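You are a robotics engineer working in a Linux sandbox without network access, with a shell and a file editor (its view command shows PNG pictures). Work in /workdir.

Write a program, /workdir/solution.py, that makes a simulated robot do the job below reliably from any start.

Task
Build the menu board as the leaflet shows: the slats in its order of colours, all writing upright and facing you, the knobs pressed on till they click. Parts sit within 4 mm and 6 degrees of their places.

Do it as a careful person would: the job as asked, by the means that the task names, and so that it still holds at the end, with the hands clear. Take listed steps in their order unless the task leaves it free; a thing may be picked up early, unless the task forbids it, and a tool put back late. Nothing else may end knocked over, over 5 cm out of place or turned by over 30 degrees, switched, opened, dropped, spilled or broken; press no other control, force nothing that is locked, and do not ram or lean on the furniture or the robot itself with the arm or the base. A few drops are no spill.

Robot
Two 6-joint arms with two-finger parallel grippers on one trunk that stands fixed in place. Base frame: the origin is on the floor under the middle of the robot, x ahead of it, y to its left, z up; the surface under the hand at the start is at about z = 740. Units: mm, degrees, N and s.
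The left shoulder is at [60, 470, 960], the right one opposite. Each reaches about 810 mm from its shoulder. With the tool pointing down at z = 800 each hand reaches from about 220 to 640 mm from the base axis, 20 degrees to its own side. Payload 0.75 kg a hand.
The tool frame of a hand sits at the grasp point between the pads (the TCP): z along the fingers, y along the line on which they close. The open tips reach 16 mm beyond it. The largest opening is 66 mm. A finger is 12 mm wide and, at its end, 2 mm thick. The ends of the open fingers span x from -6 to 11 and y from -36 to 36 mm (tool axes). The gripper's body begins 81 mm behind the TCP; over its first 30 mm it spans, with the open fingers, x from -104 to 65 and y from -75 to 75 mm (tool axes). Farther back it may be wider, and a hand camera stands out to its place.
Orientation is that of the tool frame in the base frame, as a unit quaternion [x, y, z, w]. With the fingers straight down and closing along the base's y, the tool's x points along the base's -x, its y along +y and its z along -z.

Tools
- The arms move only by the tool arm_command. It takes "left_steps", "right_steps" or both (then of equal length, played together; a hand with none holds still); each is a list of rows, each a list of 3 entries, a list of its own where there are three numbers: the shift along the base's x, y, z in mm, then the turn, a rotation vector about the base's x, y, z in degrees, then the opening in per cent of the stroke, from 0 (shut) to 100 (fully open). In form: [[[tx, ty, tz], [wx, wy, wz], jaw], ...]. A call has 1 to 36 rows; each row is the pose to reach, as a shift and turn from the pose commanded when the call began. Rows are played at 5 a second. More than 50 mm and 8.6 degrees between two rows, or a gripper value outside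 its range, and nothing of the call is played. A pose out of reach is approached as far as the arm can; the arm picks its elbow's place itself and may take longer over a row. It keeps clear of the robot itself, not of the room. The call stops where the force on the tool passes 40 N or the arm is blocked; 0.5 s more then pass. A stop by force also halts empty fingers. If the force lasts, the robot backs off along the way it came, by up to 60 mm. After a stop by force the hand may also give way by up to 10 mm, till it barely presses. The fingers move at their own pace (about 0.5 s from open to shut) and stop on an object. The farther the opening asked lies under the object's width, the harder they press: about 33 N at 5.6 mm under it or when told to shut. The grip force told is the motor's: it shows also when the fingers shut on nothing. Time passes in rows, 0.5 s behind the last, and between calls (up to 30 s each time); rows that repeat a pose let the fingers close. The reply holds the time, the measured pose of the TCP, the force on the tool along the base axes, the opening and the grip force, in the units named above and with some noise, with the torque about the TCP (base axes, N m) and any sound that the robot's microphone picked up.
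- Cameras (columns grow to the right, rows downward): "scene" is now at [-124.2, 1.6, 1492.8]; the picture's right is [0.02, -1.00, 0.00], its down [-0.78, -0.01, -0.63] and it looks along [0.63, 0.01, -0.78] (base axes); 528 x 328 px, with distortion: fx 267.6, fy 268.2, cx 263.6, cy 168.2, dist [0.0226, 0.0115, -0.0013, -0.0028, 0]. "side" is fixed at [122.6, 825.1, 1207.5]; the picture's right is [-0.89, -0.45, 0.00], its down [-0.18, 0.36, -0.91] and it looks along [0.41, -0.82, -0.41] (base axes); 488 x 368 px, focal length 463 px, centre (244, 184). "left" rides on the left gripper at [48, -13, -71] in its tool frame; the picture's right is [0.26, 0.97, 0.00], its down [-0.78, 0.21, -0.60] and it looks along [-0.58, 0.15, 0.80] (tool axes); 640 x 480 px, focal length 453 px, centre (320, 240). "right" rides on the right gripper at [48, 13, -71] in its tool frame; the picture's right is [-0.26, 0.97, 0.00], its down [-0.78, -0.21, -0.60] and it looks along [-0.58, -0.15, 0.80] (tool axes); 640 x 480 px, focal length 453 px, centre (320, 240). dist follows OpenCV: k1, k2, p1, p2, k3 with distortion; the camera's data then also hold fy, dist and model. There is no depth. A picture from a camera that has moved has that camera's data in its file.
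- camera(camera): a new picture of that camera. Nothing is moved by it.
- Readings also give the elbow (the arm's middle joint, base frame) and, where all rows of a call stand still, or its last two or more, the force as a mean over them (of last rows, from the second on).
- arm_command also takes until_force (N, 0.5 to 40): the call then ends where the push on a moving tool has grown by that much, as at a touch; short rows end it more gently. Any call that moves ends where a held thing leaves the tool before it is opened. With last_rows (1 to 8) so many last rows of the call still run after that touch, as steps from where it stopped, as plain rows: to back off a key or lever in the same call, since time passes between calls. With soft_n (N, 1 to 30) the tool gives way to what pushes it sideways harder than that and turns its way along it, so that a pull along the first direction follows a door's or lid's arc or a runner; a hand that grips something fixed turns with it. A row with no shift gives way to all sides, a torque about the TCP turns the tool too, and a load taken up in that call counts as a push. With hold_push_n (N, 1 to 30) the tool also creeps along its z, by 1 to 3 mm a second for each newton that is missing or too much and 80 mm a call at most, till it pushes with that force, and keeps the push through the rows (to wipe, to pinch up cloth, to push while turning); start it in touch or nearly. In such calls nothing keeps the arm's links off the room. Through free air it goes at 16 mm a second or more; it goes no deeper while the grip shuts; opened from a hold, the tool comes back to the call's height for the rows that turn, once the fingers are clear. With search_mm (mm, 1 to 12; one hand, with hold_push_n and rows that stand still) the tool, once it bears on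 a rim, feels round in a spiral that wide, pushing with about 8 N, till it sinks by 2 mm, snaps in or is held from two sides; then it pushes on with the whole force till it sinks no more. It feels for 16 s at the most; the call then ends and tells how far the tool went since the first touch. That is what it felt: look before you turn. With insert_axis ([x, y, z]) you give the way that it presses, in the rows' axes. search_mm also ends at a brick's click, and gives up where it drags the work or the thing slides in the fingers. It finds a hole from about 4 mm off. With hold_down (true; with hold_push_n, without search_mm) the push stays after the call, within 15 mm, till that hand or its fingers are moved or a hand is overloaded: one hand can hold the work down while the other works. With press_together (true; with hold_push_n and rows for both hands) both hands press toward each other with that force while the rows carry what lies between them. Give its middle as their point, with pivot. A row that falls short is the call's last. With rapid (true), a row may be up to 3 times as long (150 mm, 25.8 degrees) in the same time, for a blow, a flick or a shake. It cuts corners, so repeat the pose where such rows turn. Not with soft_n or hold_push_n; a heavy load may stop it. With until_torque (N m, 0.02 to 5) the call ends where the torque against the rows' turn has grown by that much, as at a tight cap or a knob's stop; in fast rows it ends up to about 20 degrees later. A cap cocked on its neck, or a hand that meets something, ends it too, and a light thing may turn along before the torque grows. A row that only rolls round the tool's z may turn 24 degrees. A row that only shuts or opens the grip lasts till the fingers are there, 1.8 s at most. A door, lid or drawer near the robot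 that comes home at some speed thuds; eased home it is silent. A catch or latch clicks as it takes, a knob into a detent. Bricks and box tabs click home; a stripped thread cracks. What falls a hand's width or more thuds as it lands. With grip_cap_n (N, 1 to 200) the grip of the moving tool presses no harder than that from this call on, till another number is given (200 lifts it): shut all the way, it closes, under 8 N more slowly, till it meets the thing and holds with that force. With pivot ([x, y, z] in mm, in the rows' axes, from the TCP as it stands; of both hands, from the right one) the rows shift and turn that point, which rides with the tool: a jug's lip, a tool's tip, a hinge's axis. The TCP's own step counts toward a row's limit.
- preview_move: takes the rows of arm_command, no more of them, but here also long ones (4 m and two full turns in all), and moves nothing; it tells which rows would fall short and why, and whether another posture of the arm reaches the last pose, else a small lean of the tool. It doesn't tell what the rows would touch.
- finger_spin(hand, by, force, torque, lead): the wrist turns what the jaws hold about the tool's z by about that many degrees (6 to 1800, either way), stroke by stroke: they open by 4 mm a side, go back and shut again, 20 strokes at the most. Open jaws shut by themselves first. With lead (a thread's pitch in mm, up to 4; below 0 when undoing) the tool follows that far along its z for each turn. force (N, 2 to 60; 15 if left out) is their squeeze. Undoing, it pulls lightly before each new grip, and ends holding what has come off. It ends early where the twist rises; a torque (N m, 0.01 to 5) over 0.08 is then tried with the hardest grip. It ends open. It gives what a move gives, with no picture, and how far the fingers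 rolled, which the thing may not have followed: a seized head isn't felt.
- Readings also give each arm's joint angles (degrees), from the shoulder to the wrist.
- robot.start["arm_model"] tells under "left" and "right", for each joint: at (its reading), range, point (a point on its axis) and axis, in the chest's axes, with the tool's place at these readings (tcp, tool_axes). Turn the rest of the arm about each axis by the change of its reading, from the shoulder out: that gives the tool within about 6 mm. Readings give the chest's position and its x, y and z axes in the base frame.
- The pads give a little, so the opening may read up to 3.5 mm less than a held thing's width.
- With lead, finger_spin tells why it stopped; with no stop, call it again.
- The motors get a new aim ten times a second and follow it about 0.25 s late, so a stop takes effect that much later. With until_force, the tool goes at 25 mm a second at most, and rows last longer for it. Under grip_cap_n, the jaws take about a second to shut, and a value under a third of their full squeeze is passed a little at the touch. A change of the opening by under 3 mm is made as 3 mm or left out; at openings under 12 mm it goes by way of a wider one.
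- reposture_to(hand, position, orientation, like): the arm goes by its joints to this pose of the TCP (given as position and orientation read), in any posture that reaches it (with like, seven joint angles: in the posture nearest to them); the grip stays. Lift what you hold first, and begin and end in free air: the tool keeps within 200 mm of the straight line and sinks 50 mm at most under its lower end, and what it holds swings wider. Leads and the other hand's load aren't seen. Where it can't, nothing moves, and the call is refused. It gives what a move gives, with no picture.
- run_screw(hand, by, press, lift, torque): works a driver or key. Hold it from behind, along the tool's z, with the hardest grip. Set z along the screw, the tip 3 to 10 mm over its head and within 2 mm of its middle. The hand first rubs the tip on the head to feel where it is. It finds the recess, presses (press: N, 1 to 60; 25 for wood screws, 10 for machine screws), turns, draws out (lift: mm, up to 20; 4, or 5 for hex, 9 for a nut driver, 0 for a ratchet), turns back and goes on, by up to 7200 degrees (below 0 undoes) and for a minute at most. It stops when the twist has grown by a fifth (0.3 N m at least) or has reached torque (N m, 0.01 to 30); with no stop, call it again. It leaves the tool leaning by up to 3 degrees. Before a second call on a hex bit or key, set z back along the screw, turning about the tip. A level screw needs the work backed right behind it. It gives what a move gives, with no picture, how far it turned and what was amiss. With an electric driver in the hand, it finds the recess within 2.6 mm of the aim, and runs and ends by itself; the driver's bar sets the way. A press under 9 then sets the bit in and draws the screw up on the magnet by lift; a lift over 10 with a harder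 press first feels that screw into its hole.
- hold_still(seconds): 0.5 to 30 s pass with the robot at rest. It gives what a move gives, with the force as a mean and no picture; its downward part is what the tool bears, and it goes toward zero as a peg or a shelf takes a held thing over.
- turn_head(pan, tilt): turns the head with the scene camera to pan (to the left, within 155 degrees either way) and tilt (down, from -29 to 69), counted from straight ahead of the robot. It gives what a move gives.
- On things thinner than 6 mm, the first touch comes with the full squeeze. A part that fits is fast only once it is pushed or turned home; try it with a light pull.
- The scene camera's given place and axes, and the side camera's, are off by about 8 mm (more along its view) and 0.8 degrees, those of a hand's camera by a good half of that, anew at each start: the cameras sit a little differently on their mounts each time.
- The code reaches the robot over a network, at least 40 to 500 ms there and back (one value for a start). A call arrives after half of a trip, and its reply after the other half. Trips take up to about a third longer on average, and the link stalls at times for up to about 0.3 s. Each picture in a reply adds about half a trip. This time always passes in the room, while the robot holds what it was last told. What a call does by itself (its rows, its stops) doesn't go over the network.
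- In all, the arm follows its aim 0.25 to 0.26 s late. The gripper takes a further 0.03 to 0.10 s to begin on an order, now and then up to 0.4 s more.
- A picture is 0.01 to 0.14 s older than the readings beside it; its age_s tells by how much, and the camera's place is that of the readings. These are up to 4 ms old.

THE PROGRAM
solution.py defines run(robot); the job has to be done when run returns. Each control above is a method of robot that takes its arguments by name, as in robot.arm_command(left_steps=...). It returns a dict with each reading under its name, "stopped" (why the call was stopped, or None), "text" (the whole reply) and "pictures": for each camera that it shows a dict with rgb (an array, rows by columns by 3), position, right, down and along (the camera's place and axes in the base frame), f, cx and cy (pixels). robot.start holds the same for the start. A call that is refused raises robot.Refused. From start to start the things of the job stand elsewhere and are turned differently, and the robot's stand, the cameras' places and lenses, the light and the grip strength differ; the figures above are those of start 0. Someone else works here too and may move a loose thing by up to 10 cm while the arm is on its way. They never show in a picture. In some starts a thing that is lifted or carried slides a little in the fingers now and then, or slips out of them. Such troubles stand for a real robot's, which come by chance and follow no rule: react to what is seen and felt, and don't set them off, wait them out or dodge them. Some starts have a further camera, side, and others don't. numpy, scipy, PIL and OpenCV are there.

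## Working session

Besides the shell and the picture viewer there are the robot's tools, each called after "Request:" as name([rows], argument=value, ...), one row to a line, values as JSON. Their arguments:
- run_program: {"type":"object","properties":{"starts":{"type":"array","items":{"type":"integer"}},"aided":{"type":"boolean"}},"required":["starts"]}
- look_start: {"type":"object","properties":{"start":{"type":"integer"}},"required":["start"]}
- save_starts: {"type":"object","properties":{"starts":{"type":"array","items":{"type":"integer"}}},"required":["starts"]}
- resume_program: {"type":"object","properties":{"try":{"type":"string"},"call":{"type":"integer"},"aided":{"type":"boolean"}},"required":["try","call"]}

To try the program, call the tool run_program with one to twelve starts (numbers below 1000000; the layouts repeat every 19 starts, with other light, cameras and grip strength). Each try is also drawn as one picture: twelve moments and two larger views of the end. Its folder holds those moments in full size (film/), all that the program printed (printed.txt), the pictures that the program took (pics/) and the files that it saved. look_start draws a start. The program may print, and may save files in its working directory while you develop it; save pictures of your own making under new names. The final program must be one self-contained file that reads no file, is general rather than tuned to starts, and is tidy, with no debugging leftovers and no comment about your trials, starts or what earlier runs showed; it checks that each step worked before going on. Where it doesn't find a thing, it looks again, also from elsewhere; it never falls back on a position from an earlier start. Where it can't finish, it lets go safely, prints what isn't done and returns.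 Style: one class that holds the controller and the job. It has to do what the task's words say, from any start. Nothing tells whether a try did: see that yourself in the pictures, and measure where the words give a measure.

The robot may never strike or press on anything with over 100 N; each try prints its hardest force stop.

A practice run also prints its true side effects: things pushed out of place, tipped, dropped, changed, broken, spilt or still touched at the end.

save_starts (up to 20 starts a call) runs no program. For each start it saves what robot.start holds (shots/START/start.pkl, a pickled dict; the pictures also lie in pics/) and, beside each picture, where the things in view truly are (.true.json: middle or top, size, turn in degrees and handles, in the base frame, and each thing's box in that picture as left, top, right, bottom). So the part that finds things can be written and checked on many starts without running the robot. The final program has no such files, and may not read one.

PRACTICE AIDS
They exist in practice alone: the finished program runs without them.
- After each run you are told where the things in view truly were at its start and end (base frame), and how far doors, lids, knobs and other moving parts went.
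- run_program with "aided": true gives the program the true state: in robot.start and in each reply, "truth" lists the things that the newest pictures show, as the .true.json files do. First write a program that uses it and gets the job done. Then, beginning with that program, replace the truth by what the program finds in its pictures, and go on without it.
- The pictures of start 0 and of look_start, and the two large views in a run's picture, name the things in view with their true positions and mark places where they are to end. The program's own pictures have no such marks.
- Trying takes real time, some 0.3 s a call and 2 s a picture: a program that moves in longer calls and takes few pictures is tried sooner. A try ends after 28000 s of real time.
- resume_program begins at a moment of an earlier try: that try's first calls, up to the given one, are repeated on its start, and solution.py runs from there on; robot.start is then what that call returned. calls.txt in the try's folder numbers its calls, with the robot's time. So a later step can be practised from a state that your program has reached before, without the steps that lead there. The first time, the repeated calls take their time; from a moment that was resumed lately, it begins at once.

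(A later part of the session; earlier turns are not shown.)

View /workdir/dev/a.png

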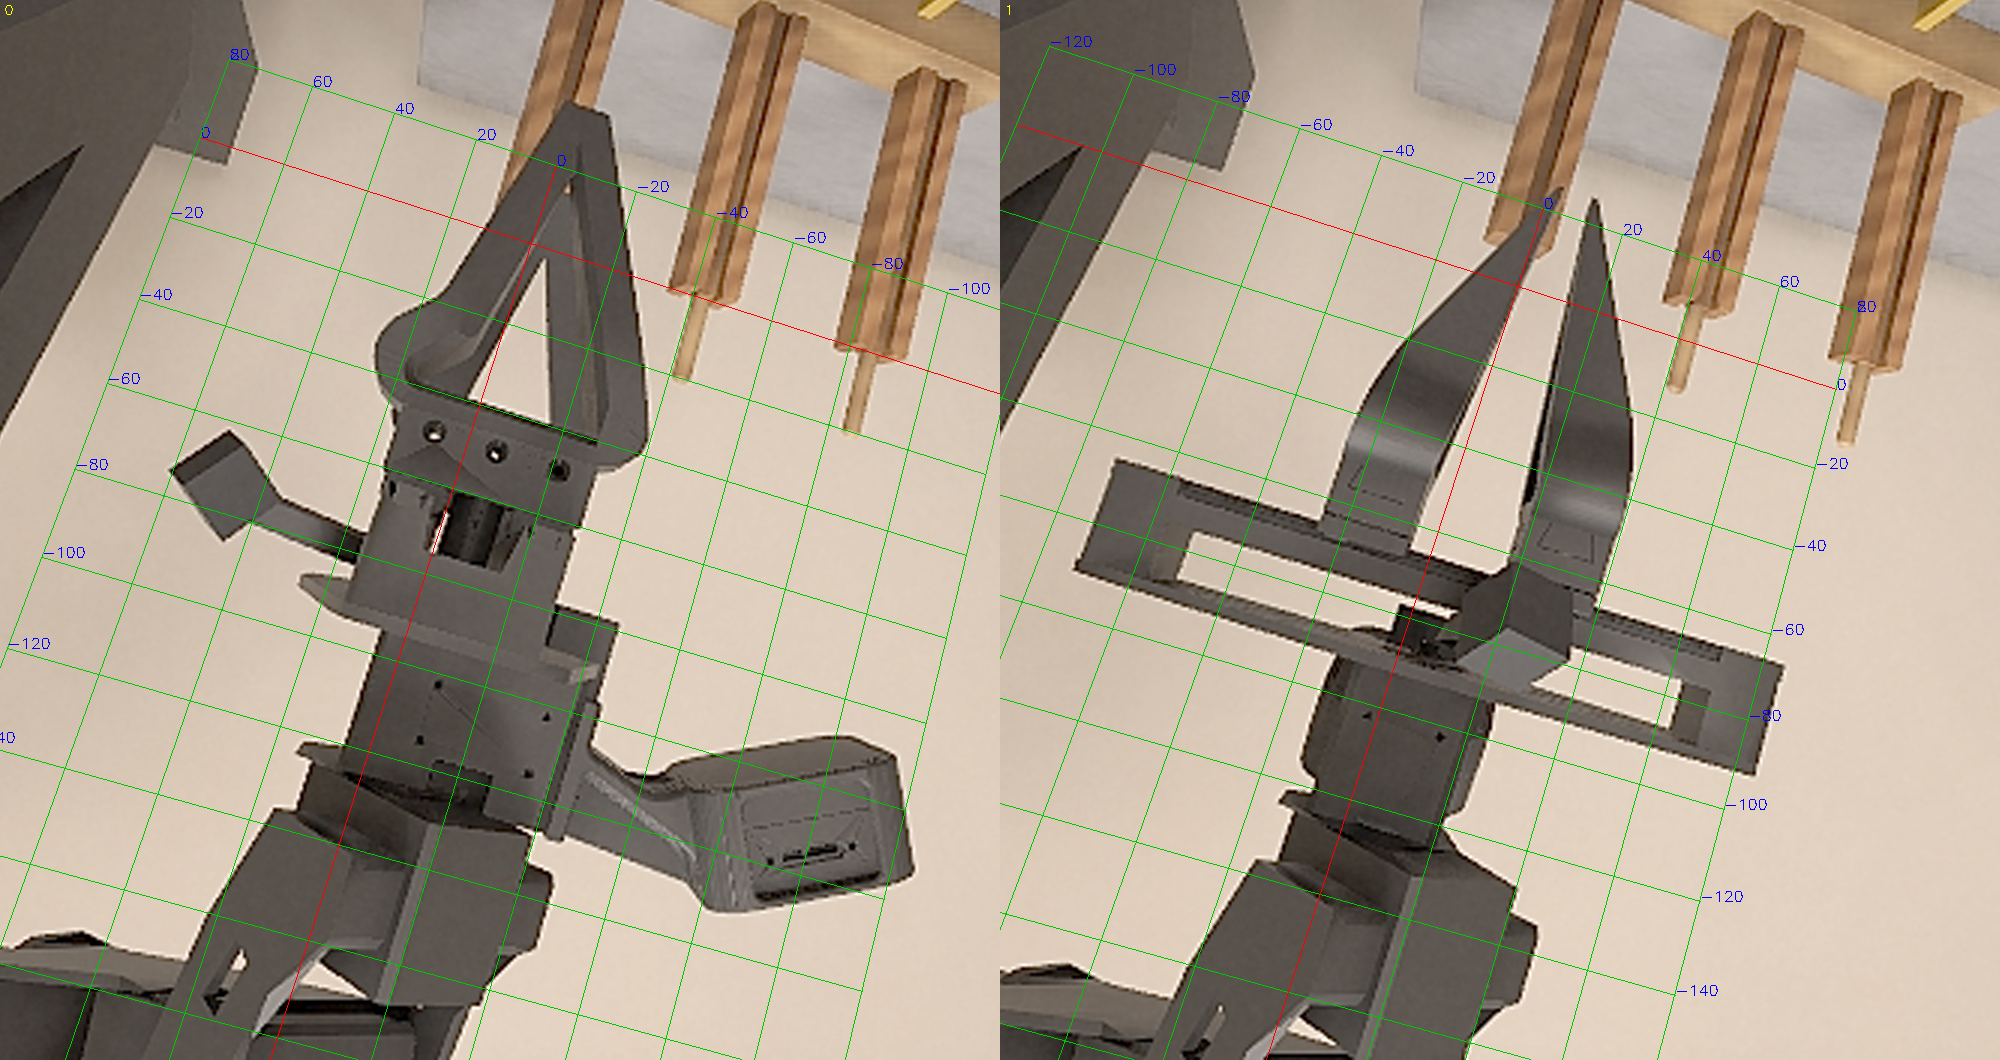

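```bash
cd /workdir; ls; ls dev runs; cat dev/geo.py
```

```text
dev
pics
runs
shots
solution.py
start0
dev:
a.png
b.png
ba.py
base.py
c.png
cal0.pkl
cal3.pkl
cal6.pkl
geo.py
kin.py
o0.txt
o3.txt
o6.txt
shapes.py
sheet.py
t1.py
t2.py
t3.py
t4.py
t5.py
t6.py
t7.py
t8.py

runs:
002_start0
003_start0
004_start0
004_start3
004_start6
005_start1
import itertools
from types import SimpleNamespace as NS
import cv2
import numpy as np
from scipy.spatial import ConvexHull
from scipy.spatial.transform import Rotation as Rot

WOOD, YELLOW, BLUE, RED, GREEN, DARK = range(6)

def rot(v):
    return cv2.Rodrigues(np.asarray(v, float))[0]
def rotvec(R):
    return Rot.from_matrix(R).as_rotvec()
def frame(p=(0, 0, 0), R=None):
    T = np.eye(4); T[:3, 3] = p
    if R is not None: T[:3, :3] = R
    return T
def rz(deg): return rot([0, 0, np.radians(deg)])
def inv(T): return frame(-T[:3, :3].T @ T[:3, 3], T[:3, :3].T)
def apply(T, P): return np.asarray(P, float) @ T[:3, :3].T + T[:3, 3]

def solid(points, paint):
    points = np.array(points, float)
    hull = ConvexHull(points)
    eq = hull.equations
    edges = [(*np.delete(hull.simplices[f], k), f, g) for f, near in enumerate(hull.neighbors)
             for k, g in enumerate(near) if g > f and eq[f, :3] @ eq[g, :3] < 0.99999]
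    middle = points.mean(0)
    return NS(points=points, faces=eq, edges=np.array(edges), planes=np.unique(eq.round(6), axis=0), paint=paint,
              middle=middle, radius=np.linalg.norm(points - middle, axis=1).max())
def box(x, y, z, paint, bevel=0.0):
    corners = np.array(list(itertools.product(x, y, z)), float)
    if bevel:
        inward = np.sign(corners.mean(0) - corners) * bevel
        corners = np.vstack([corners + inward * m for m in 1 - np.eye(3)])
    return solid(corners, paint)
def turned(profile, paint, x=0.0, n=16):
    a = np.arange(n) * 2 * np.pi / n
    return solid([(x + r * np.cos(t), r * np.sin(t), z) for r, z in profile for t in a], paint)

def whiteness(rgb):
    f = cv2.GaussianBlur(rgb.astype(np.float32), (0, 0), 1.5)[::3, ::3].reshape(-1, 3) + 4
    uv = np.log(f[:, ::2] / f[:, 1:2])[f.mean(1) > 60]
    white = np.zeros(2)
    for radius in (0.25, 0.12, 0.07, 0.07):
        white = np.median(uv[np.linalg.norm(uv - white, axis=1) < radius], axis=0)
    return white
def ramp(x, lo, hi): return np.clip((x - lo) / (hi - lo), 0, 1)
def paints(rgb, white):
    f = cv2.GaussianBlur(rgb.astype(np.float32), (0, 0), 0.8) + 4
    u = np.log(f[..., 0] / f[..., 1]) - white[0]
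    v = np.log(f[..., 2] / f[..., 1]) - white[1]
    light = f.mean(2)
    s, hue = np.hypot(u, v) * ramp(light, 10, 34), np.degrees(np.arctan2(v, u))
    band = lambda mid, half: ramp(np.abs((hue - mid + 180) % 360 - 180), half + 4, half - 4)
    return np.stack([band(-51, 18) * ramp(s, 0.2, 0.36), band(-80, 11) * ramp(s, 0.4, 0.6), band(125, 35) * ramp(s, 0.08, 0.2),
                     band(-8, 22) * ramp(s, 0.25, 0.45), band(-135, 32) * ramp(s, 0.15, 0.3), -np.log(light) / 0.7]).astype(np.float32)

def project(view, X):
    c = (X - view.T[:3, 3]) @ view.T[:3, :3]
    xy = c[:, :2] / np.maximum(c[:, 2:], 1.0)
    if view.dist is not None:
        k1, k2, p1, p2, k3 = view.dist
        x, y = xy.T; r2 = np.minimum(x * x + y * y, 4)
        g = 1 + r2 * (k1 + r2 * (k2 + r2 * k3))
        xy = np.stack([x * g + 2 * p1 * x * y + p2 * (r2 + 2 * x * x), y * g + p1 * (r2 + 2 * y * y) + 2 * p2 * x * y], 1)
    return xy * view.f + view.c, c[:, 2]

def cast(eye, rays, placed):
    "distance (in ray lengths) and index of the first solid that each ray meets"
    best, which = np.full(len(rays), np.inf), np.full(len(rays), -1)
    unit = rays / np.linalg.norm(rays, axis=1, keepdims=True)
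    for k, (s, T) in enumerate(placed):
        o = (eye - T[:3, 3]) @ T[:3, :3]
        to = T[:3, :3] @ (s.middle - o)
        i = np.flatnonzero(to @ to - np.maximum(unit @ to, 0) ** 2 < s.radius ** 2)
        if not len(i): continue
        slope = rays[i] @ (T[:3, :3] @ s.planes[:, :3].T)
        t = -(s.planes[:, :3] @ o + s.planes[:, 3]) / np.where(np.abs(slope) < 1e-9, 1e-9, slope)
        near, far = np.where(slope < 0, t, -np.inf).max(1), np.where(slope >= 0, t, np.inf).min(1)
        hit = (near < far) & (near > 0) & (near < best[i])
        best[i[hit]], which[i[hit]] = near[hit], k
    return best, which

def outline(view, placed, spacing=6.0):
    eye, out = view.T[:3, 3], []
    h, w = view.rgb.shape[:2]
    for k, (s, T) in enumerate(placed):
        o = (eye - T[:3, 3]) @ T[:3, :3]
        front = s.faces[:, :3] @ o + s.faces[:, 3] > 0
        e = s.edges[front[s.edges[:, 2]] != front[s.edges[:, 3]]]
        if not len(e): continue
        V = apply(T, s.points)
        A, B = V[e[:, 0]], V[e[:, 1]]
        depth = np.maximum(((A + B) / 2 - eye) @ view.T[:3, 2], 40)
        side = np.cross(A - eye, B - eye)
        size = np.linalg.norm(side, axis=1)
        n = np.round(size / np.linalg.norm((A + B) / 2 - eye, axis=1) / depth * view.f[0] / spacing + np.arange(len(e)) * 0.618 % 1 - 0.5).astype(int)
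        i = np.repeat(np.arange(len(e)), n)
        if not len(i): continue
        t = (np.arange(len(i)) - np.repeat(np.cumsum(n) - n, n) + 0.5) / n[i]
        side = side / size[:, None] * -np.sign(side @ (apply(T, s.middle) - eye))[:, None]
        out.append(np.column_stack([A[i] + t[:, None] * (B - A)[i], side[i], np.full(len(i), k), e[i, 0], e[i, 1], t]))
    if not out: return None
    out = np.vstack(out)
    px, z = project(view, out[:, :3])
    ok = (z > 20) & (px > 4).all(1) & (px < (w - 5, h - 5)).all(1)
    out, px, z = out[ok], px[ok], z[ok]
    X, side, k = out[:, :3], out[:, 3:6], out[:, 6].astype(int)
    n = side @ view.T[:3, :2]
    n /= np.linalg.norm(n, axis=1, keepdims=True)
    step = side * (z / view.f[0])[:, None]
    paint = np.array([s.paint for s, _ in placed] + [-1])
    t_in, k_in = cast(eye, X - 1.5 * step - eye, placed)
    t_out, k_out = cast(eye, X + 3.0 * step - eye, placed)
    ok = (k_in == k) & (t_out > 0.97)
    return NS(X=X[ok], px=px[ok], n=n[ok], z=z[ok], solid=k[ok], paint=paint[k[ok]], behind=paint[k_out[ok]], src=out[ok, 7:])

def sample(img, px):
    px = px.astype(np.float32)
    return cv2.remap(img, px[..., 0], px[..., 1], cv2.INTER_LINEAR, borderMode=cv2.BORDER_REPLICATE)

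def measure(view, o, reach):
    "offset along the normal of the matching edge for each point; nan where there is none"
    R = int(np.ceil(np.max(reach))) + 4
    s = np.arange(-R, R + 0.1, 0.5)
    pts = o.px[:, None] + s[None, :, None] * o.n[:, None]
    along = o.n[:, None, ::-1] * (1, -1)
    prof = np.zeros(pts.shape[:2], np.float32)
    for c in np.unique(o.paint):
        m = o.paint == c
        prof[m] = sample(view.maps[c], pts[m])
    rgb = sum(sample(view.rgbf, pts + k * along) for k in (-1.5, 0, 1.5)) / 3
    step = np.zeros_like(prof)
    step[:, 4:-4] = prof[:, :-8] - prof[:, 8:]
    fine = np.zeros_like(prof)
    fine[:, 2:-2] = prof[:, :-4] - prof[:, 4:]
    reach = np.broadcast_to(reach, len(prof))[:, None]
    score = (np.minimum(step, 1) + 0.5 * np.minimum(fine, 1)) * (1 - 0.3 * (s / reach) ** 2) * (np.abs(s) <= reach)
    j = score.argmax(1).clip(7, len(s) - 8)
    r = np.arange(len(j))
    good = step[r, j] > 0.4
    win = rgb[r[:, None], j[:, None] + np.arange(-5, 6)]
    d = win[:, :2].mean(1) - win[:, -2:].mean(1)
    g = np.einsum('nkc,nc->nk', win[:, :-1] - win[:, 1:], d)
    g = np.maximum(g - 0.35 * g.max(1, keepdims=True), 0)
    off = s[j] + (g @ (np.arange(10) - 4.5)) / (g.sum(1) + 1e-6) * 0.5
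    good &= np.linalg.norm(d, axis=1) > 8
    return np.where(good, off, np.nan)

def make_view(pic, white=None):
    T = frame(pic['position'], Rot.from_matrix(np.array([pic['right'], pic['down'], pic['along']]).T).as_matrix())
    rgb = pic['rgb']
    return NS(T=T, told=T.copy(), f=np.array([pic['f'], pic.get('fy', pic['f'])]), c=np.array([pic['cx'], pic['cy']]) - 0.5, dist=pic.get('dist'),
              rgb=rgb, rgbf=rgb.astype(np.float32), maps=paints(rgb, whiteness(rgb) if white is None else white))

def point_jac(view, X):
    "pixel shift (n,2,6) of points under a twist (shift, turn about the base origin)"
    c = (X - view.T[:3, 3]) @ view.T[:3, :3]
    D = (view.T[:3, :2].T[None] - (c[:, :2] / c[:, 2:])[:, :, None] * view.T[:3, 2]) * (view.f / c[:, 2:])[:, :, None]
    return np.concatenate([D, np.cross(X[:, None], D)], 2)
def twist(T, d):
    R = rot(d[3:]); p = T[:3, 3]
    return frame(p + d[:3] + np.cross(d[3:], p), R @ T[:3, :3])
```

```bash
cd /workdir; cat dev/shapes.py; cat dev/base.py; cat dev/kin.py; cat dev/sheet.py
```

```text
from geo import *
DIM={'fb': 1.5, 'h0': -124.5, 'h1': 45.5, 'h2': 124.5, 'hx': 6.72, 'hy': 9.5, 'rb': 0.36, 'rh': 5.22, 'body0': -73.0, 'body1': 55.77, 'gw': 3.74, 'flare': 5.55, 'flz': 6., 'web': 5.5, 'pin': 4., 'prl': 110., 'prw': 28., 'prh': 26., 'drl': 115., 'drw': 54.2, 'srl': 115., 'srw': 22.5, 'rib': 11.66, 'ribh': 15.23, 'k0': 10.35, 'k1': 11.26, 'k2': 9.4, 'kz0': 10.28, 'kz1': 16.16, 'kz2': 22.98, 'kz3': 25.59}
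def shapes(d):
    S={}
    H=(d['h0'],d['h1'],d['h2'])
    S['foot']=[box((-150,150),(-45,45),(-15,15),WOOD,d['fb'])]+[box((x-d['hx'],x+d['hx']),(-d['hy'],d['hy']),(15,15.05),DARK) for x in H]
    S['rail']=[box((-140,140),(-14,14),(-13,13),WOOD,d['rb'])]+[turned([(d['rh'],13),(d['rh'],13.05)],DARK,x) for x in H]
    cheek=lambda g:solid([(x,g*y,z) for x in(-12,12) for y,z in((12,d['body0']),(12,d['body1']),(d['flare'],d['body1']),(d['gw'],d['body1']-d['flz']),(d['gw'],d['body0']))],WOOD)
    S['post']=[cheek(1),cheek(-1),box((-d['web'],d['web']),(-d['gw'],d['gw']),(d['body0'],d['body1']),WOOD),turned([(d['pin'],d['body1']),(d['pin'],91),(d['pin']-1.5,93)],WOOD)]
    for c in (YELLOW,BLUE,RED,GREEN):
        S['dish',c]=[box((-77.5,77.5),(-3,3),(-16,16),c)]
        S['price',c]=[box((-32.5,32.5),(-3,3),(-16,16),c)]
    S['post rack']=[box((-d['prw'],d['prw']),(-d['prl'],d['prl']),(0,d['prh']),WOOD)]
    for n,l,w in(('dish rack',d['drl'],d['drw']),('price rack',d['srl'],d['srw'])):
        S[n]=[box((-w,w),(-l,l),(0,5),WOOD)]+[box((-w,w),(y-d['rib'],y+d['rib']),(5,d['ribh']),WOOD) for y in(-90,-30,30,90)]
    S['knob']=[turned([(d['k0'],-13),(d['k0'],d['kz0']-13)],DARK),turned([(d['k0'],d['kz0']-13),(d['k1'],d['kz1']-13),(d['k2'],d['kz2']-13),(3,d['kz3']-13)],DARK)]
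    return S
def scene_from_truth(truth):
    P=[];by={}
    for t in truth: by.setdefault(t['name'],[]).append(t)
    T=lambda t:frame(t['centre'],rz(t['yaw']))
    for t in by.get('menu board foot',[]):P.append(['foot',T(t)])
    for t in by.get('top rail',[]):P.append(['rail',T(t)])
    for t in by.get('post knob',[]):P.append(['knob',T(t)])
    for t in by.get('grooved post',[]):P.append(['post',T(t)])
    for n in('dish','price'):
        for t,c in zip(by[n+' slat'],(YELLOW,BLUE,RED,GREEN)):P.append([(n,c),T(t)])
    for n,k in(('dish rack','dish slat'),('price rack','price slat'),('post rack','grooved post')):
        c=np.mean([t['centre'] for t in by[k]],0);c[2]=740
        P.append([n,frame(c,rz(by[k][0]['yaw']))])
    return P
def finger_mask(view):
    L=cv2.GaussianBlur(view.rgbf.mean(2),(0,0),1.5)
    m=((L<0.5*np.percentile(L,75))&(view.maps[:5].max(0)<0.3)).astype(np.uint8)
    m=cv2.morphologyEx(m,cv2.MORPH_OPEN,np.ones((7,7)))
    n,lab,st,_=cv2.connectedComponentsWithStats(m)
    m=np.isin(lab,[i for i in range(1,n) if st[i,4]>6000]).astype(np.uint8)
    return cv2.dilate(m,np.ones((15,15)))
def overlay(view,o,off=None,scale=1):
    im=cv2.resize(view.rgb[:,:,::-1].copy(),None,fx=scale,fy=scale,interpolation=cv2.INTER_CUBIC)
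    for i,p in enumerate(o.px):
        c=(255,255,0) if off is None else (0,0,255) if np.isnan(off[i]) else (0,255,0) if abs(off[i])<1 else (255,0,255)
        q=(p+0.5)*scale-0.5
        cv2.circle(im,(int(round(q[0]*16)),int(round(q[1]*16))),16,c,-1,cv2.LINE_AA,4)
    return im
def sub(o,m): return NS(**{k:v[m] for k,v in vars(o).items()})
def coarse(view,placed,mask,span=70):
    o=outline(view,placed,9); o=sub(o,(o.paint!=o.behind)&(o.paint!=DARK))
    maps=np.array([cv2.GaussianBlur(m,(0,0),2.5) for m in view.maps[:5]])
    best=(-1,)
    g=np.arange(-span,span+1,4); sh=np.stack(np.meshgrid(g,g),-1).reshape(-1,1,2)
    for a in np.radians(np.arange(-7.5,8,1.5)):
        R=np.array([[np.cos(a),-np.sin(a)],[np.sin(a),np.cos(a)]]); p=(o.px-view.c)@R.T+view.c
        def look(q):
            q=np.round(q).astype(int); ins=(q[...,0]>=0)&(q[...,0]<640)&(q[...,1]>=0)&(q[...,1]<480)
            x=q[...,0].clip(0,639);y=q[...,1].clip(0,479)
            return maps[o.paint,y,x],ins&(mask[y,x]==0)
        a1,m1=look(p+sh-4*o.n);a2,m2=look(p+sh+4*o.n)
        sc=((a1-a2)*m1*m2).sum(1);k=sc.argmax()
        if sc[k]>best[0]:best=(sc[k],a,sh[k,0])
    _,a,s=best
    view.T[:3,:3]=view.T[:3,:3]@rot([s[1]/453,-s[0]/453,0])@rot([0,0,-a])
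def observe(view,placed,mask,reach,spacing=6):
    o=outline(view,placed,spacing); q=o.px.astype(int)
    o=sub(o,(o.paint!=o.behind)&(mask[q[:,1],q[:,0]]==0))
    return o,measure(view,o,reach)
def fit_cam(view,placed,mask,reaches=(16,12,8,6,4,3,2.5)):
    for reach in reaches:
        o,off=observe(view,placed,mask,reach); ok=~np.isnan(off)
        J=-np.einsum('ni,nij->nj',o.n,point_jac(view,o.X))[ok]; r=off[ok]; d=np.zeros(6)
        p=view.T[:3,3]; A=np.eye(6);A[:3,3:]=np.cross(np.eye(3),p).T
        Pi=A.T@np.diag([1/8**2]*3+[1/0.03**2]*3)@A
        for it in range(6):
            w=1/(1+((r-J@d)/(reach*0.25))**2)/(reach*0.25)**2*0.2
            d=np.linalg.solve(J.T@(J*w[:,None])+Pi,J.T@(w*r))
        view.T=twist(view.T,d)
    return o,off
import numpy as np, pickle, time
from scipy.spatial.transform import Rotation as Rot
def down(yaw, pitch=0.0):
    "tool pointing down, turned by yaw about base z; pitch>0 leans the fingers forward (away from camera side)"
    R0=np.array([[-1,0,0],[0,1,0],[0,0,-1.]])
    return Rot.from_euler('z',yaw,degrees=True).as_matrix()@Rot.from_euler('y',-pitch,degrees=True).as_matrix()@R0
class B:
    def __init__(s,robot):
        s.r=robot; s.last=robot.start; s.cmd={}; s.jaw={'left':100,'right':100}; s.log=[]
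        for h in ('left','right'):
            s.cmd[h]=s.pose(h)
    def pose(s,h,rep=None):
        rep=rep or s.last
        return np.array(rep[h+'_position'],float),Rot.from_quat(rep[h+'_orientation']).as_matrix()
    def rows(s,h,p,R,jaw,n=None,step=40,rstep=8):
        p0,R0=s.cmd[h]
        d=np.array(p,float)-p0; w=Rot.from_matrix(R@R0.T).as_rotvec(degrees=True)
        n=n or int(max(1,np.ceil(np.linalg.norm(d)/step),np.ceil(np.linalg.norm(w)/rstep)))
        return [[list(map(float,d*k/n)),list(map(float,w*k/n)),jaw] for k in range(1,n+1)]
    def move(s,h,p,R=None,jaw=None,n=None,hold=0,**kw):
        R=s.cmd[h][1] if R is None else R
        jaw=s.jaw[h] if jaw is None else jaw
        rows=s.rows(h,p,R,jaw,n); rows+=[rows[-1]]*hold
        s.last=s.r.arm_command(**{h+'_steps':rows},**kw)
        s.cmd[h]=(np.array(p,float),R); s.jaw[h]=jaw
        return s.last
    def snap(s,h,tag=''):
        rep=s.r.camera(camera=h)
        d={k:v for k,v in s.last.items() if k not in('pictures','text','arm_model')}
        s.log.append(dict(hand=h,tag=tag,read=d,pic=rep['pictures'][h],truth=rep.get('truth'),cmd=dict(s.cmd)))
    def save(s):
        pickle.dump(dict(log=s.log,model=s.r.start['arm_model']),open('log.pkl','wb'))
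def aim(target,dist,yaw,pitch,hand):
    "pose whose camera looks at target (a little above the centre of the picture)"
    R=down(yaw,pitch); sg=1 if hand=='right' else -1
    cam=np.array([48,13*sg,-71.]); d=np.array([-0.42,-0.11*sg,0.9]); d/=np.linalg.norm(d)
    return np.array(target,float)-R@(cam+d*dist),R
def wrist_ok(h,p,R,lim=585):
    w=p-200*R[:,2]; return 250<np.linalg.norm(w-[60,470 if h=='left' else -470,960])<lim
from geo import *
def chain(m,q,dq=None):
    "tool frame, joint points and axes; q in degrees (7)"
    T=frame([0,0,960]);pts=[];axs=[]
    for i in (0,1,3,4,5,6):
        a=np.array(m['axis'][i]);a=a/np.linalg.norm(a);p=np.array(m['point'][i])
        pts.append(apply(T,p));axs.append(T[:3,:3]@a)
        R=rot(a*np.radians(q[i]-m['at'][i]));T=T@frame(p-R@p,R)
    return T@frame(m['tcp'],Rot.from_matrix(np.array(m['tool_axes']).T).as_matrix()),np.array(pts),np.array(axs)
def ik_num(m,T,q0):
    q=np.array(q0,float)
    for it in range(8):
        F,pts,axs=chain(m,q);J=np.c_[np.cross(axs,F[:3,3]-pts),axs].T
        q[[0,1,3,4,5,6]]+=np.degrees(np.linalg.solve(J,np.r_[T[:3,3]-F[:3,3],rotvec(T[:3,:3]@F[:3,:3].T)]))
    return q
import cv2, numpy as np, sys
def sheet(files, out, cols=3, scale=1.0, labels=None):
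    ims=[]
    for i,f in enumerate(files):
        im=cv2.imread(f) if isinstance(f,str) else f
        if im is None: continue
        im=cv2.resize(im,None,fx=scale,fy=scale,interpolation=cv2.INTER_CUBIC if scale>1 else cv2.INTER_AREA)
        t=labels[i] if labels else (f if isinstance(f,str) else str(i))
        cv2.putText(im,t[-40:],(4,14),0,0.45,(0,255,255),1)
        ims.append(im)
    h=max(i.shape[0] for i in ims); w=max(i.shape[1] for i in ims)
    rows=(len(ims)+cols-1)//cols
    S=np.zeros((rows*h,cols*w,3),np.uint8)
    for k,im in enumerate(ims):
        S[k//cols*h:k//cols*h+im.shape[0],k%cols*w:k%cols*w+im.shape[1]]=im
    cv2.imwrite(out,S)
if __name__=='__main__':
    sheet(sys.argv[4:],sys.argv[1],int(sys.argv[2]),float(sys.argv[3]))
```

View /workdir/start0/pics/000_scene.png

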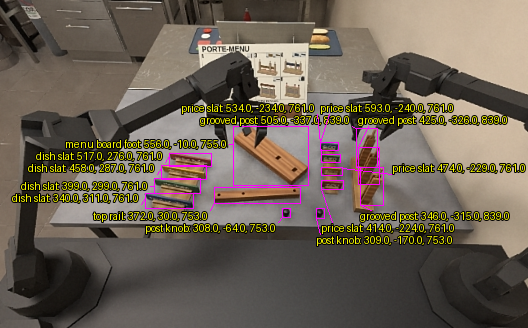

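```bash
cd /workdir; cat dev/t4.py; cat dev/t8.py; python3 -c "
import pickle,json
s=pickle.load(open('shots/0/start.pkl','rb'))
print(s.keys()); print(s['text']); print(json.dumps(s['arm_model']))
print({k:v for k,v in s['pictures']['scene'].items() if k!='rgb'})
print({k:v for k,v in s['pictures']['left'].items() if k!='rgb'})
"; ls shots/0 shots/0/pics; cat shots/0/pics/*scene*.true.json | head -c 3000
```

```text
import pickle,sys
from kin import *
np.set_printoptions(precision=2,suppress=True,linewidth=200)
def feats(m,o,h):
    q=o['read'][h+'_joint angles'];T,pts,axs=chain(m,q);C=o['told'];c=C[:3,3]
    tw=lambda a,p:np.r_[np.cross(a,c-p),a]
    F={}
    J=np.array([tw(a,p) for a,p in zip(axs,pts)])*np.radians(1)
    F['off']=J
    mass=[(1,0.8,(pts[1]+pts[2])/2),(2,0.7,(pts[2]+pts[4])/2),(4,0.9,apply(T,[-10,0,-120]))]
    tau=np.array([sum(mm*9.81e-3*axs[j]@np.cross(p-pts[j],[0,0,-1]) for l,mm,p in mass if j<=l or l==4) for j in range(6)])
    F['sag']=(J*tau[:,None])[1:5]
    F['play']=(J*np.tanh(tau/0.1)[:,None])[3:5]
    F['mountp']=np.array([np.r_[a,0,0,0] for a in T[:3,:3].T])
    F['mountr']=np.array([np.r_[0,0,0,a] for a in T[:3,:3].T])*np.radians(1)
    F['basep']=np.eye(6)[:3]
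    F['baser']=np.array([tw(a,pts[1]) for a in np.eye(3)[:2]])*np.radians(1)
    u=lambda v:v/np.linalg.norm(v)
    F['len']=np.array([np.r_[u(pts[2]-pts[1]),0,0,0],np.r_[u(pts[4]-pts[2]),0,0,0]])
    qq=np.radians(np.array(q)[[0,1,3,4,5,6]]-[20,15,75,0,95,0])
    F['gain']=J*qq[:,None]
    F['sin']=np.vstack([J*np.sin(qq)[:,None],J*(np.cos(qq)-1)[:,None]])
    return F
SIG=dict(off=3,sag=0.5,play=0.5,mountp=4,mountr=1,basep=3,baser=0.5,len=2,gain=1,sin=1)
for s in (0,3,6):
  D=pickle.load(open(f'cal{s}.pkl','rb'))
  for h in('right','left'):
    O=[o for o in D['out'] if o['hand']==h and o['good']>0.7 and o['n']>120]
    Fs=[feats(D['model'][h],o,h) for o in O]
    E=[np.r_[o['T'][:3,3]-o['told'][:3,3],rotvec(o['T'][:3,:3]@o['told'][:3,:3].T)] for o in O]
    W=[np.linalg.inv(o['cov']+np.diag([0.2**2]*3+[0.001**2]*3)) for o in O]
    print('=====',s,h,len(O))
    base=['off','mountp','mountr']
    for keys in(base,base+['sag'],base+['sag','basep'],base+['sag','basep','baser'],base+['sag','basep','play'],base+['sag','basep','len'],base+['sag','basep','gain'],base+['sag','basep','sin']):
        A=[np.vstack([F[k] for k in keys]).T for F in Fs];sig=np.concatenate([[SIG[k]]*len(Fs[0][k]) for k in keys])
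        x=np.linalg.solve(sum(a.T@w@a for a,w in zip(A,W))+np.diag(1/sig**2.),sum(a.T@w@e for a,w,e in zip(A,W,E)))
        r=np.array([e-a@x for a,e in zip(A,E)]);chi=np.mean([e@w@e for e,w in zip(r,W)])
        k=np.cumsum([0]+[len(Fs[0][k]) for k in keys])
        print(keys[-1],round(chi,1),r.std(0)*[1,1,1,57,57,57],*[f'{n}{x[k[i]:k[i+1]]}' for i,n in enumerate(keys) if i==len(keys)-1 or keys[-1]=='basep'])
import pickle
from shapes import *
from sheet import sheet
L=pickle.load(open('../runs/003_start0/log.pkl','rb'))['log']
S=shapes(DIM);P=scene_from_truth(L[0]['truth']);placed=[(s,T) for n,T in P for s in S[n]]
ims=[]
for i in (20,28,26):
    l=L[i];v=make_view(l['pic']);m=finger_mask(v);coarse(v,placed,m);fit_cam(v,placed,m)
    r=l['read'];T=frame(r['right_position'],Rot.from_quat(r['right_orientation']).as_matrix())
    # true pose of the right tool, roughly
    T=frame(T[:3,3]+[-10,7,8],rot(np.radians([0.8,-1.8,2.9]))@T[:3,:3])
    k=3;im=cv2.resize((255*(v.rgb[:,:,::-1]/255.)**0.6).astype(np.uint8),None,fx=k,fy=k,interpolation=cv2.INTER_CUBIC)
    ax=0 if i!=28 else 1
    def line(a,b,c):
        p=((project(v,apply(T,[a,b]))[0]+.5)*k).astype(int);cv2.line(im,tuple(p[0]),tuple(p[1]),c,1);return p
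    e=np.eye(3)
    for z in range(20,-221,-20):
        p=line(e[ax]*-120+e[2]*z,e[ax]*80+e[2]*z,(0,0,255) if z==0 else (0,200,0));cv2.putText(im,str(z),tuple(p[1]),0,0.5,(255,0,0))
    for x in range(-120,81,20):
        p=line(e[ax]*x+e[2]*20,e[ax]*x-e[2]*220,(0,0,255) if x==0 else (0,200,0));cv2.putText(im,str(x),tuple(p[0]),0,0.5,(255,0,0))
    ims.append(im[380:1440,330:1330])
sheet(ims[:2],'a.png',2,1)
dict_keys(['stopped', 'text', 't', 'left_position', 'left_orientation', 'left_ft_force', 'left_wrist_torque', 'left_finger_gap', 'left_grasp_force', 'left_joint angles', 'left_elbow', 'right_position', 'right_orientation', 'right_ft_force', 'right_wrist_torque', 'right_finger_gap', 'right_grasp_force', 'right_joint angles', 'right_elbow', 'chest position', 'chest axes', 'head pan, tilt', 'pictures', 'arm_model'])
t: 0.0
left_position: [347.6, 61.5, 1019.9]
left_orientation: [0.003, 1.0, 0.01, -0.007]
left_ft_force: [0.2, -1.0, 0.1]
left_wrist_torque: [0.05, -0.02, 0.02]
left_finger_gap: 65.9
left_grasp_force: 0.0
left_joint angles: [54.8, 31.2, 0.0, 52.3, 0.1, 97.9, 54.5]
left_elbow: [179.2, 301.0, 1186.1]
right_position: [400.4, -274.2, 1003.7]
right_orientation: [-0.002, 1.0, -0.005, -0.01]
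right_ft_force: [-0.2, 0.1, -0.6]
right_wrist_torque: [0.03, -0.03, 0.0]
right_finger_gap: 65.9
right_grasp_force: 0.0
right_joint angles: [29.9, 8.0, 0.0, 90.7, 0.0, 82.6, 29.7]
right_elbow: [146.8, -420.0, 1249.0]
chest position: [0.3, 0.2, 960.0]
chest axes: [[1.0, -0.0002, 0.0], [0.0002, 1.0, 0.0], [0.0, 0.0, 1.0]]
head pan, tilt: [1.0, 50.9]
{"left": {"at": [54.83, 31.19, 0.0, 52.31, 0.07, 97.88, 54.48], "range": [[-175.0, 175.0], [-104.0, 70.0], [0.0, 0.0], [2.0, 178.0], [-175.0, 175.0], [-105.0, 126.0], [-175.0, 175.0]], "point": [[60.0, 470.0, -48.0], [60.0, 470.0, 0.0], [60.0, 470.0, 0.0], [178.8, 301.3, 225.8], [293.3, 138.9, 248.4], [350.5, 57.7, 259.7], [348.9, 59.7, 155.0]], "axis": [[0.0, 0.0, -1.0], [0.8175, 0.5759, 0.0], [0.0, 0.0, 0.0], [0.8175, 0.5759, 0.0], [-0.5722, 0.8123, -0.1131], [0.8176, 0.5758, -0.0013], [0.015, -0.0191, 0.9997]], "slides": [false, false, false, false, false, false, false], "tcp": [347.6, 61.5, 60.0], "tool_axes": [[-0.9999, 0.0055, 0.0143], [0.0058, 0.9998, 0.019], [-0.0142, 0.0191, -0.9997]]}, "right": {"at": [29.92, 7.99, 0.0, 90.69, 0.02, 82.58, 29.67], "range": [[-175.0, 175.0], [-104.0, 70.0], [0.0, 0.0], [2.0, 178.0], [-175.0, 175.0], [-105.0, 126.0], [-175.0, 175.0]], "point": [[60.0, -470.0, -48.0], [60.0, -470.0, 0.0], [60.0, -470.0, 0.0], [147.3, -419.8, 288.8], [318.6, -321.2, 258.6], [404.3, -271.9, 243.5], [402.3, -273.0, 138.8]], "axis": [[0.0, 0.0, 1.0], [-0.4988, 0.8667, 0.0], [0.0, 0.0, 0.0], [-0.4988, 0.8667, 0.0], [0.8568, 0.4931, -0.1509], [-0.4988, 0.8667, 0.0004], [-0.0193, -0.0106, -0.9998]], "slides": [false, false, false, false, false, false, false], "tcp": [400.5, -274.0, 43.8], "tool_axes": [[-0.9998, -0.0034, 0.0185], [-0.0036, 0.9999, -0.0105], [-0.0185, -0.0106, -0.9998]]}}
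{'position': array([-124.2,    1.6, 1492.8]), 'right': array([ 0.018 , -0.9998,  0.    ]), 'down': array([-0.7754, -0.014 , -0.6313]), 'along': array([ 0.6312,  0.0114, -0.7755]), 'f': 267.6, 'cx': 263.6, 'cy': 168.2, 'fy': 268.2, 'dist': array([ 0.0226,  0.0115, -0.0013, -0.0028,  0.    ]), 'model': 'radial', 'age_s': 0.047}
{'position': array([ 301.3,   47.6, 1090.8]), 'right': array([-0.2494,  0.9681,  0.021 ]), 'down': array([0.7849, 0.1894, 0.5899]), 'along': array([ 0.5671,  0.1636, -0.8072]), 'f': 453.2, 'cx': 320.0, 'cy': 240.0, 'age_s': 0.04}
shots/0:
pics
start.pkl

shots/0/pics:
000_left.json
000_left.png
000_left.true.json
000_right.json
000_right.png
000_right.true.json
000_scene.json
000_scene.png
000_scene.true.json
000_side.json
000_side.png
000_side.true.json
{"time_s": 0.0, "things": [{"name": "menu board foot", "centre": [556.0, -10.0, 755.0], "size": [300.0, 90.0, 30.0], "yaw": -134.0, "tilt": 0, "foot_top_z": [740.0, 770.0], "box": [233, 126, 308, 185]}, {"name": "grooved post", "centre": [346.0, -315.0, 839.0], "size": [24.0, 24.0, 186.0], "yaw": -98.0, "tilt": 0, "foot_top_z": [746.0, 932.0], "box": [360, 167, 383, 205]}, {"name": "grooved post", "centre": [425.0, -326.0, 839.0], "size": [24.0, 24.0, 186.0], "yaw": -98.0, "tilt": 0, "foot_top_z": [746.0, 932.0], "box": [358, 147, 379, 184]}, {"name": "grooved post", "centre": [505.0, -337.0, 839.0], "size": [24.0, 24.0, 186.0], "yaw": -98.0, "tilt": 0, "foot_top_z": [746.0, 932.0], "box": [356, 128, 377, 167]}, {"name": "dish slat", "centre": [458.0, 287.0, 761.0], "size": [155.0, 6.0, 32.0], "yaw": -101.0, "tilt": 0, "foot_top_z": [745.0, 777.0], "box": [161, 165, 206, 179]}, {"name": "dish slat", "centre": [340.0, 311.0, 761.0], "size": [155.0, 6.0, 32.0], "yaw": -101.0, "tilt": 0, "foot_top_z":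 [745.0, 777.0], "box": [145, 193, 193, 208]}, {"name": "dish slat", "centre": [517.0, 276.0, 761.0], "size": [155.0, 6.0, 32.0], "yaw": -101.0, "tilt": 0, "foot_top_z": [745.0, 777.0], "box": [169, 153, 211, 166]}, {"name": "dish slat", "centre": [399.0, 299.0, 761.0], "size": [155.0, 6.0, 32.0], "yaw": -101.0, "tilt": 0, "foot_top_z": [745.0, 777.0], "box": [154, 178, 200, 193]}, {"name": "price slat", "centre": [474.0, -229.0, 761.0], "size": [65.0, 6.0, 32.0], "yaw": -95.0, "tilt": 0, "foot_top_z": [745.0, 777.0], "box": [321, 167, 342, 175]}, {"name": "price slat", "centre": [593.0, -240.0, 761.0], "size": [65.0, 6.0, 32.0], "yaw": -95.0, "tilt": 0, "foot_top_z": [745.0, 777.0], "box": [320, 142, 338, 150]}, {"name": "price slat", "centre": [414.0, -224.0, 761.0], "size": [65.0, 6.0, 32.0], "yaw": -95.0, "tilt": 0, "foot_top_z": [745.0, 777.0], "box": [321, 180, 343, 189]}, {"name": "price slat", "centre": [534.0, -234.0, 761.0], "size": [65.0, 6.0, 32.0], "yaw": -95.0, "tilt": 0, "foot_top_z": [745.0, 777.0], "box": [321, 154, 340, 162]}, {"name": "top rail", "centre": [372.0, 30.0, 753.0], "size": [280.0, 28.0, 26.0], "yaw": 95.0, "tilt": 0, "foot_top_z": [740.0, 766.0], "box": [214, 187, 300, 203]}, {"name": "post knob", "centre": [658.0, -353.0, 753.0], "size": [23.0, 23.0, 26.0], "yaw": -168.0, "tilt": 0, "foot_top_z": [740.0, 765.0]}, {"name": "post knob", "centre": [308.0, -64.0, 753.0], "size": [23.0, 23.0, 26.0], "yaw": 155.0, "tilt": 0, "foot_top_z": [740.0, 765.0], "box": [282, 208, 290, 217]}, {"name": "post knob", "centre": [309.0, -170.0, 753.0], "size": [23.0, 23.0, 26.0], "yaw": -25.0, "tilt": 0, "foot_top_z": [740.0, 765.0], "box": [316, 208, 324, 218]}]}
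```

```bash
cd /workdir; ls runs/003_start0/pics | head -80; ls runs/002_start0/pics; python3 dev/sheet.py dev/a.png 4 0.7 $(ls runs/003_start0/pics/*.png | sed -n '5,33p' | awk 'NR%2==1' | head -12)
```

```text
000_left.json
000_left.png
000_right.json
000_right.png
000_scene.json
000_scene.png
000_side.json
000_side.png
003_right.json
003_right.png
006_right.json
006_right.png
008_right.json
008_right.png
011_right.json
011_right.png
013_right.json
013_right.png
015_right.json
015_right.png
018_right.json
018_right.png
021_right.json
021_right.png
023_right.json
023_right.png
025_right.json
025_right.png
028_right.json
028_right.png
030_right.json
030_right.png
032_right.json
032_right.png
035_right.json
035_right.png
037_right.json
037_right.png
040_right.json
040_right.png
042_right.json
042_right.png
044_left.json
044_left.png
047_left.json
047_left.png
049_left.json
049_left.png
052_left.json
052_left.png
054_right.json
054_right.png
055_left.json
055_left.png
058_right.json
058_right.png
059_left.json
059_left.png
062_right.json
062_right.png
063_left.json
063_left.png
065_right.json
065_right.png
066_left.json
066_left.png
000_left.json
000_left.png
000_right.json
000_right.png
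000_scene.json
000_scene.png
000_side.json
000_side.png
003_left.json
003_left.png
005_left.json
005_left.png
008_left.json
008_left.png
010_left.json
010_left.png
012_left.json
012_left.png
```

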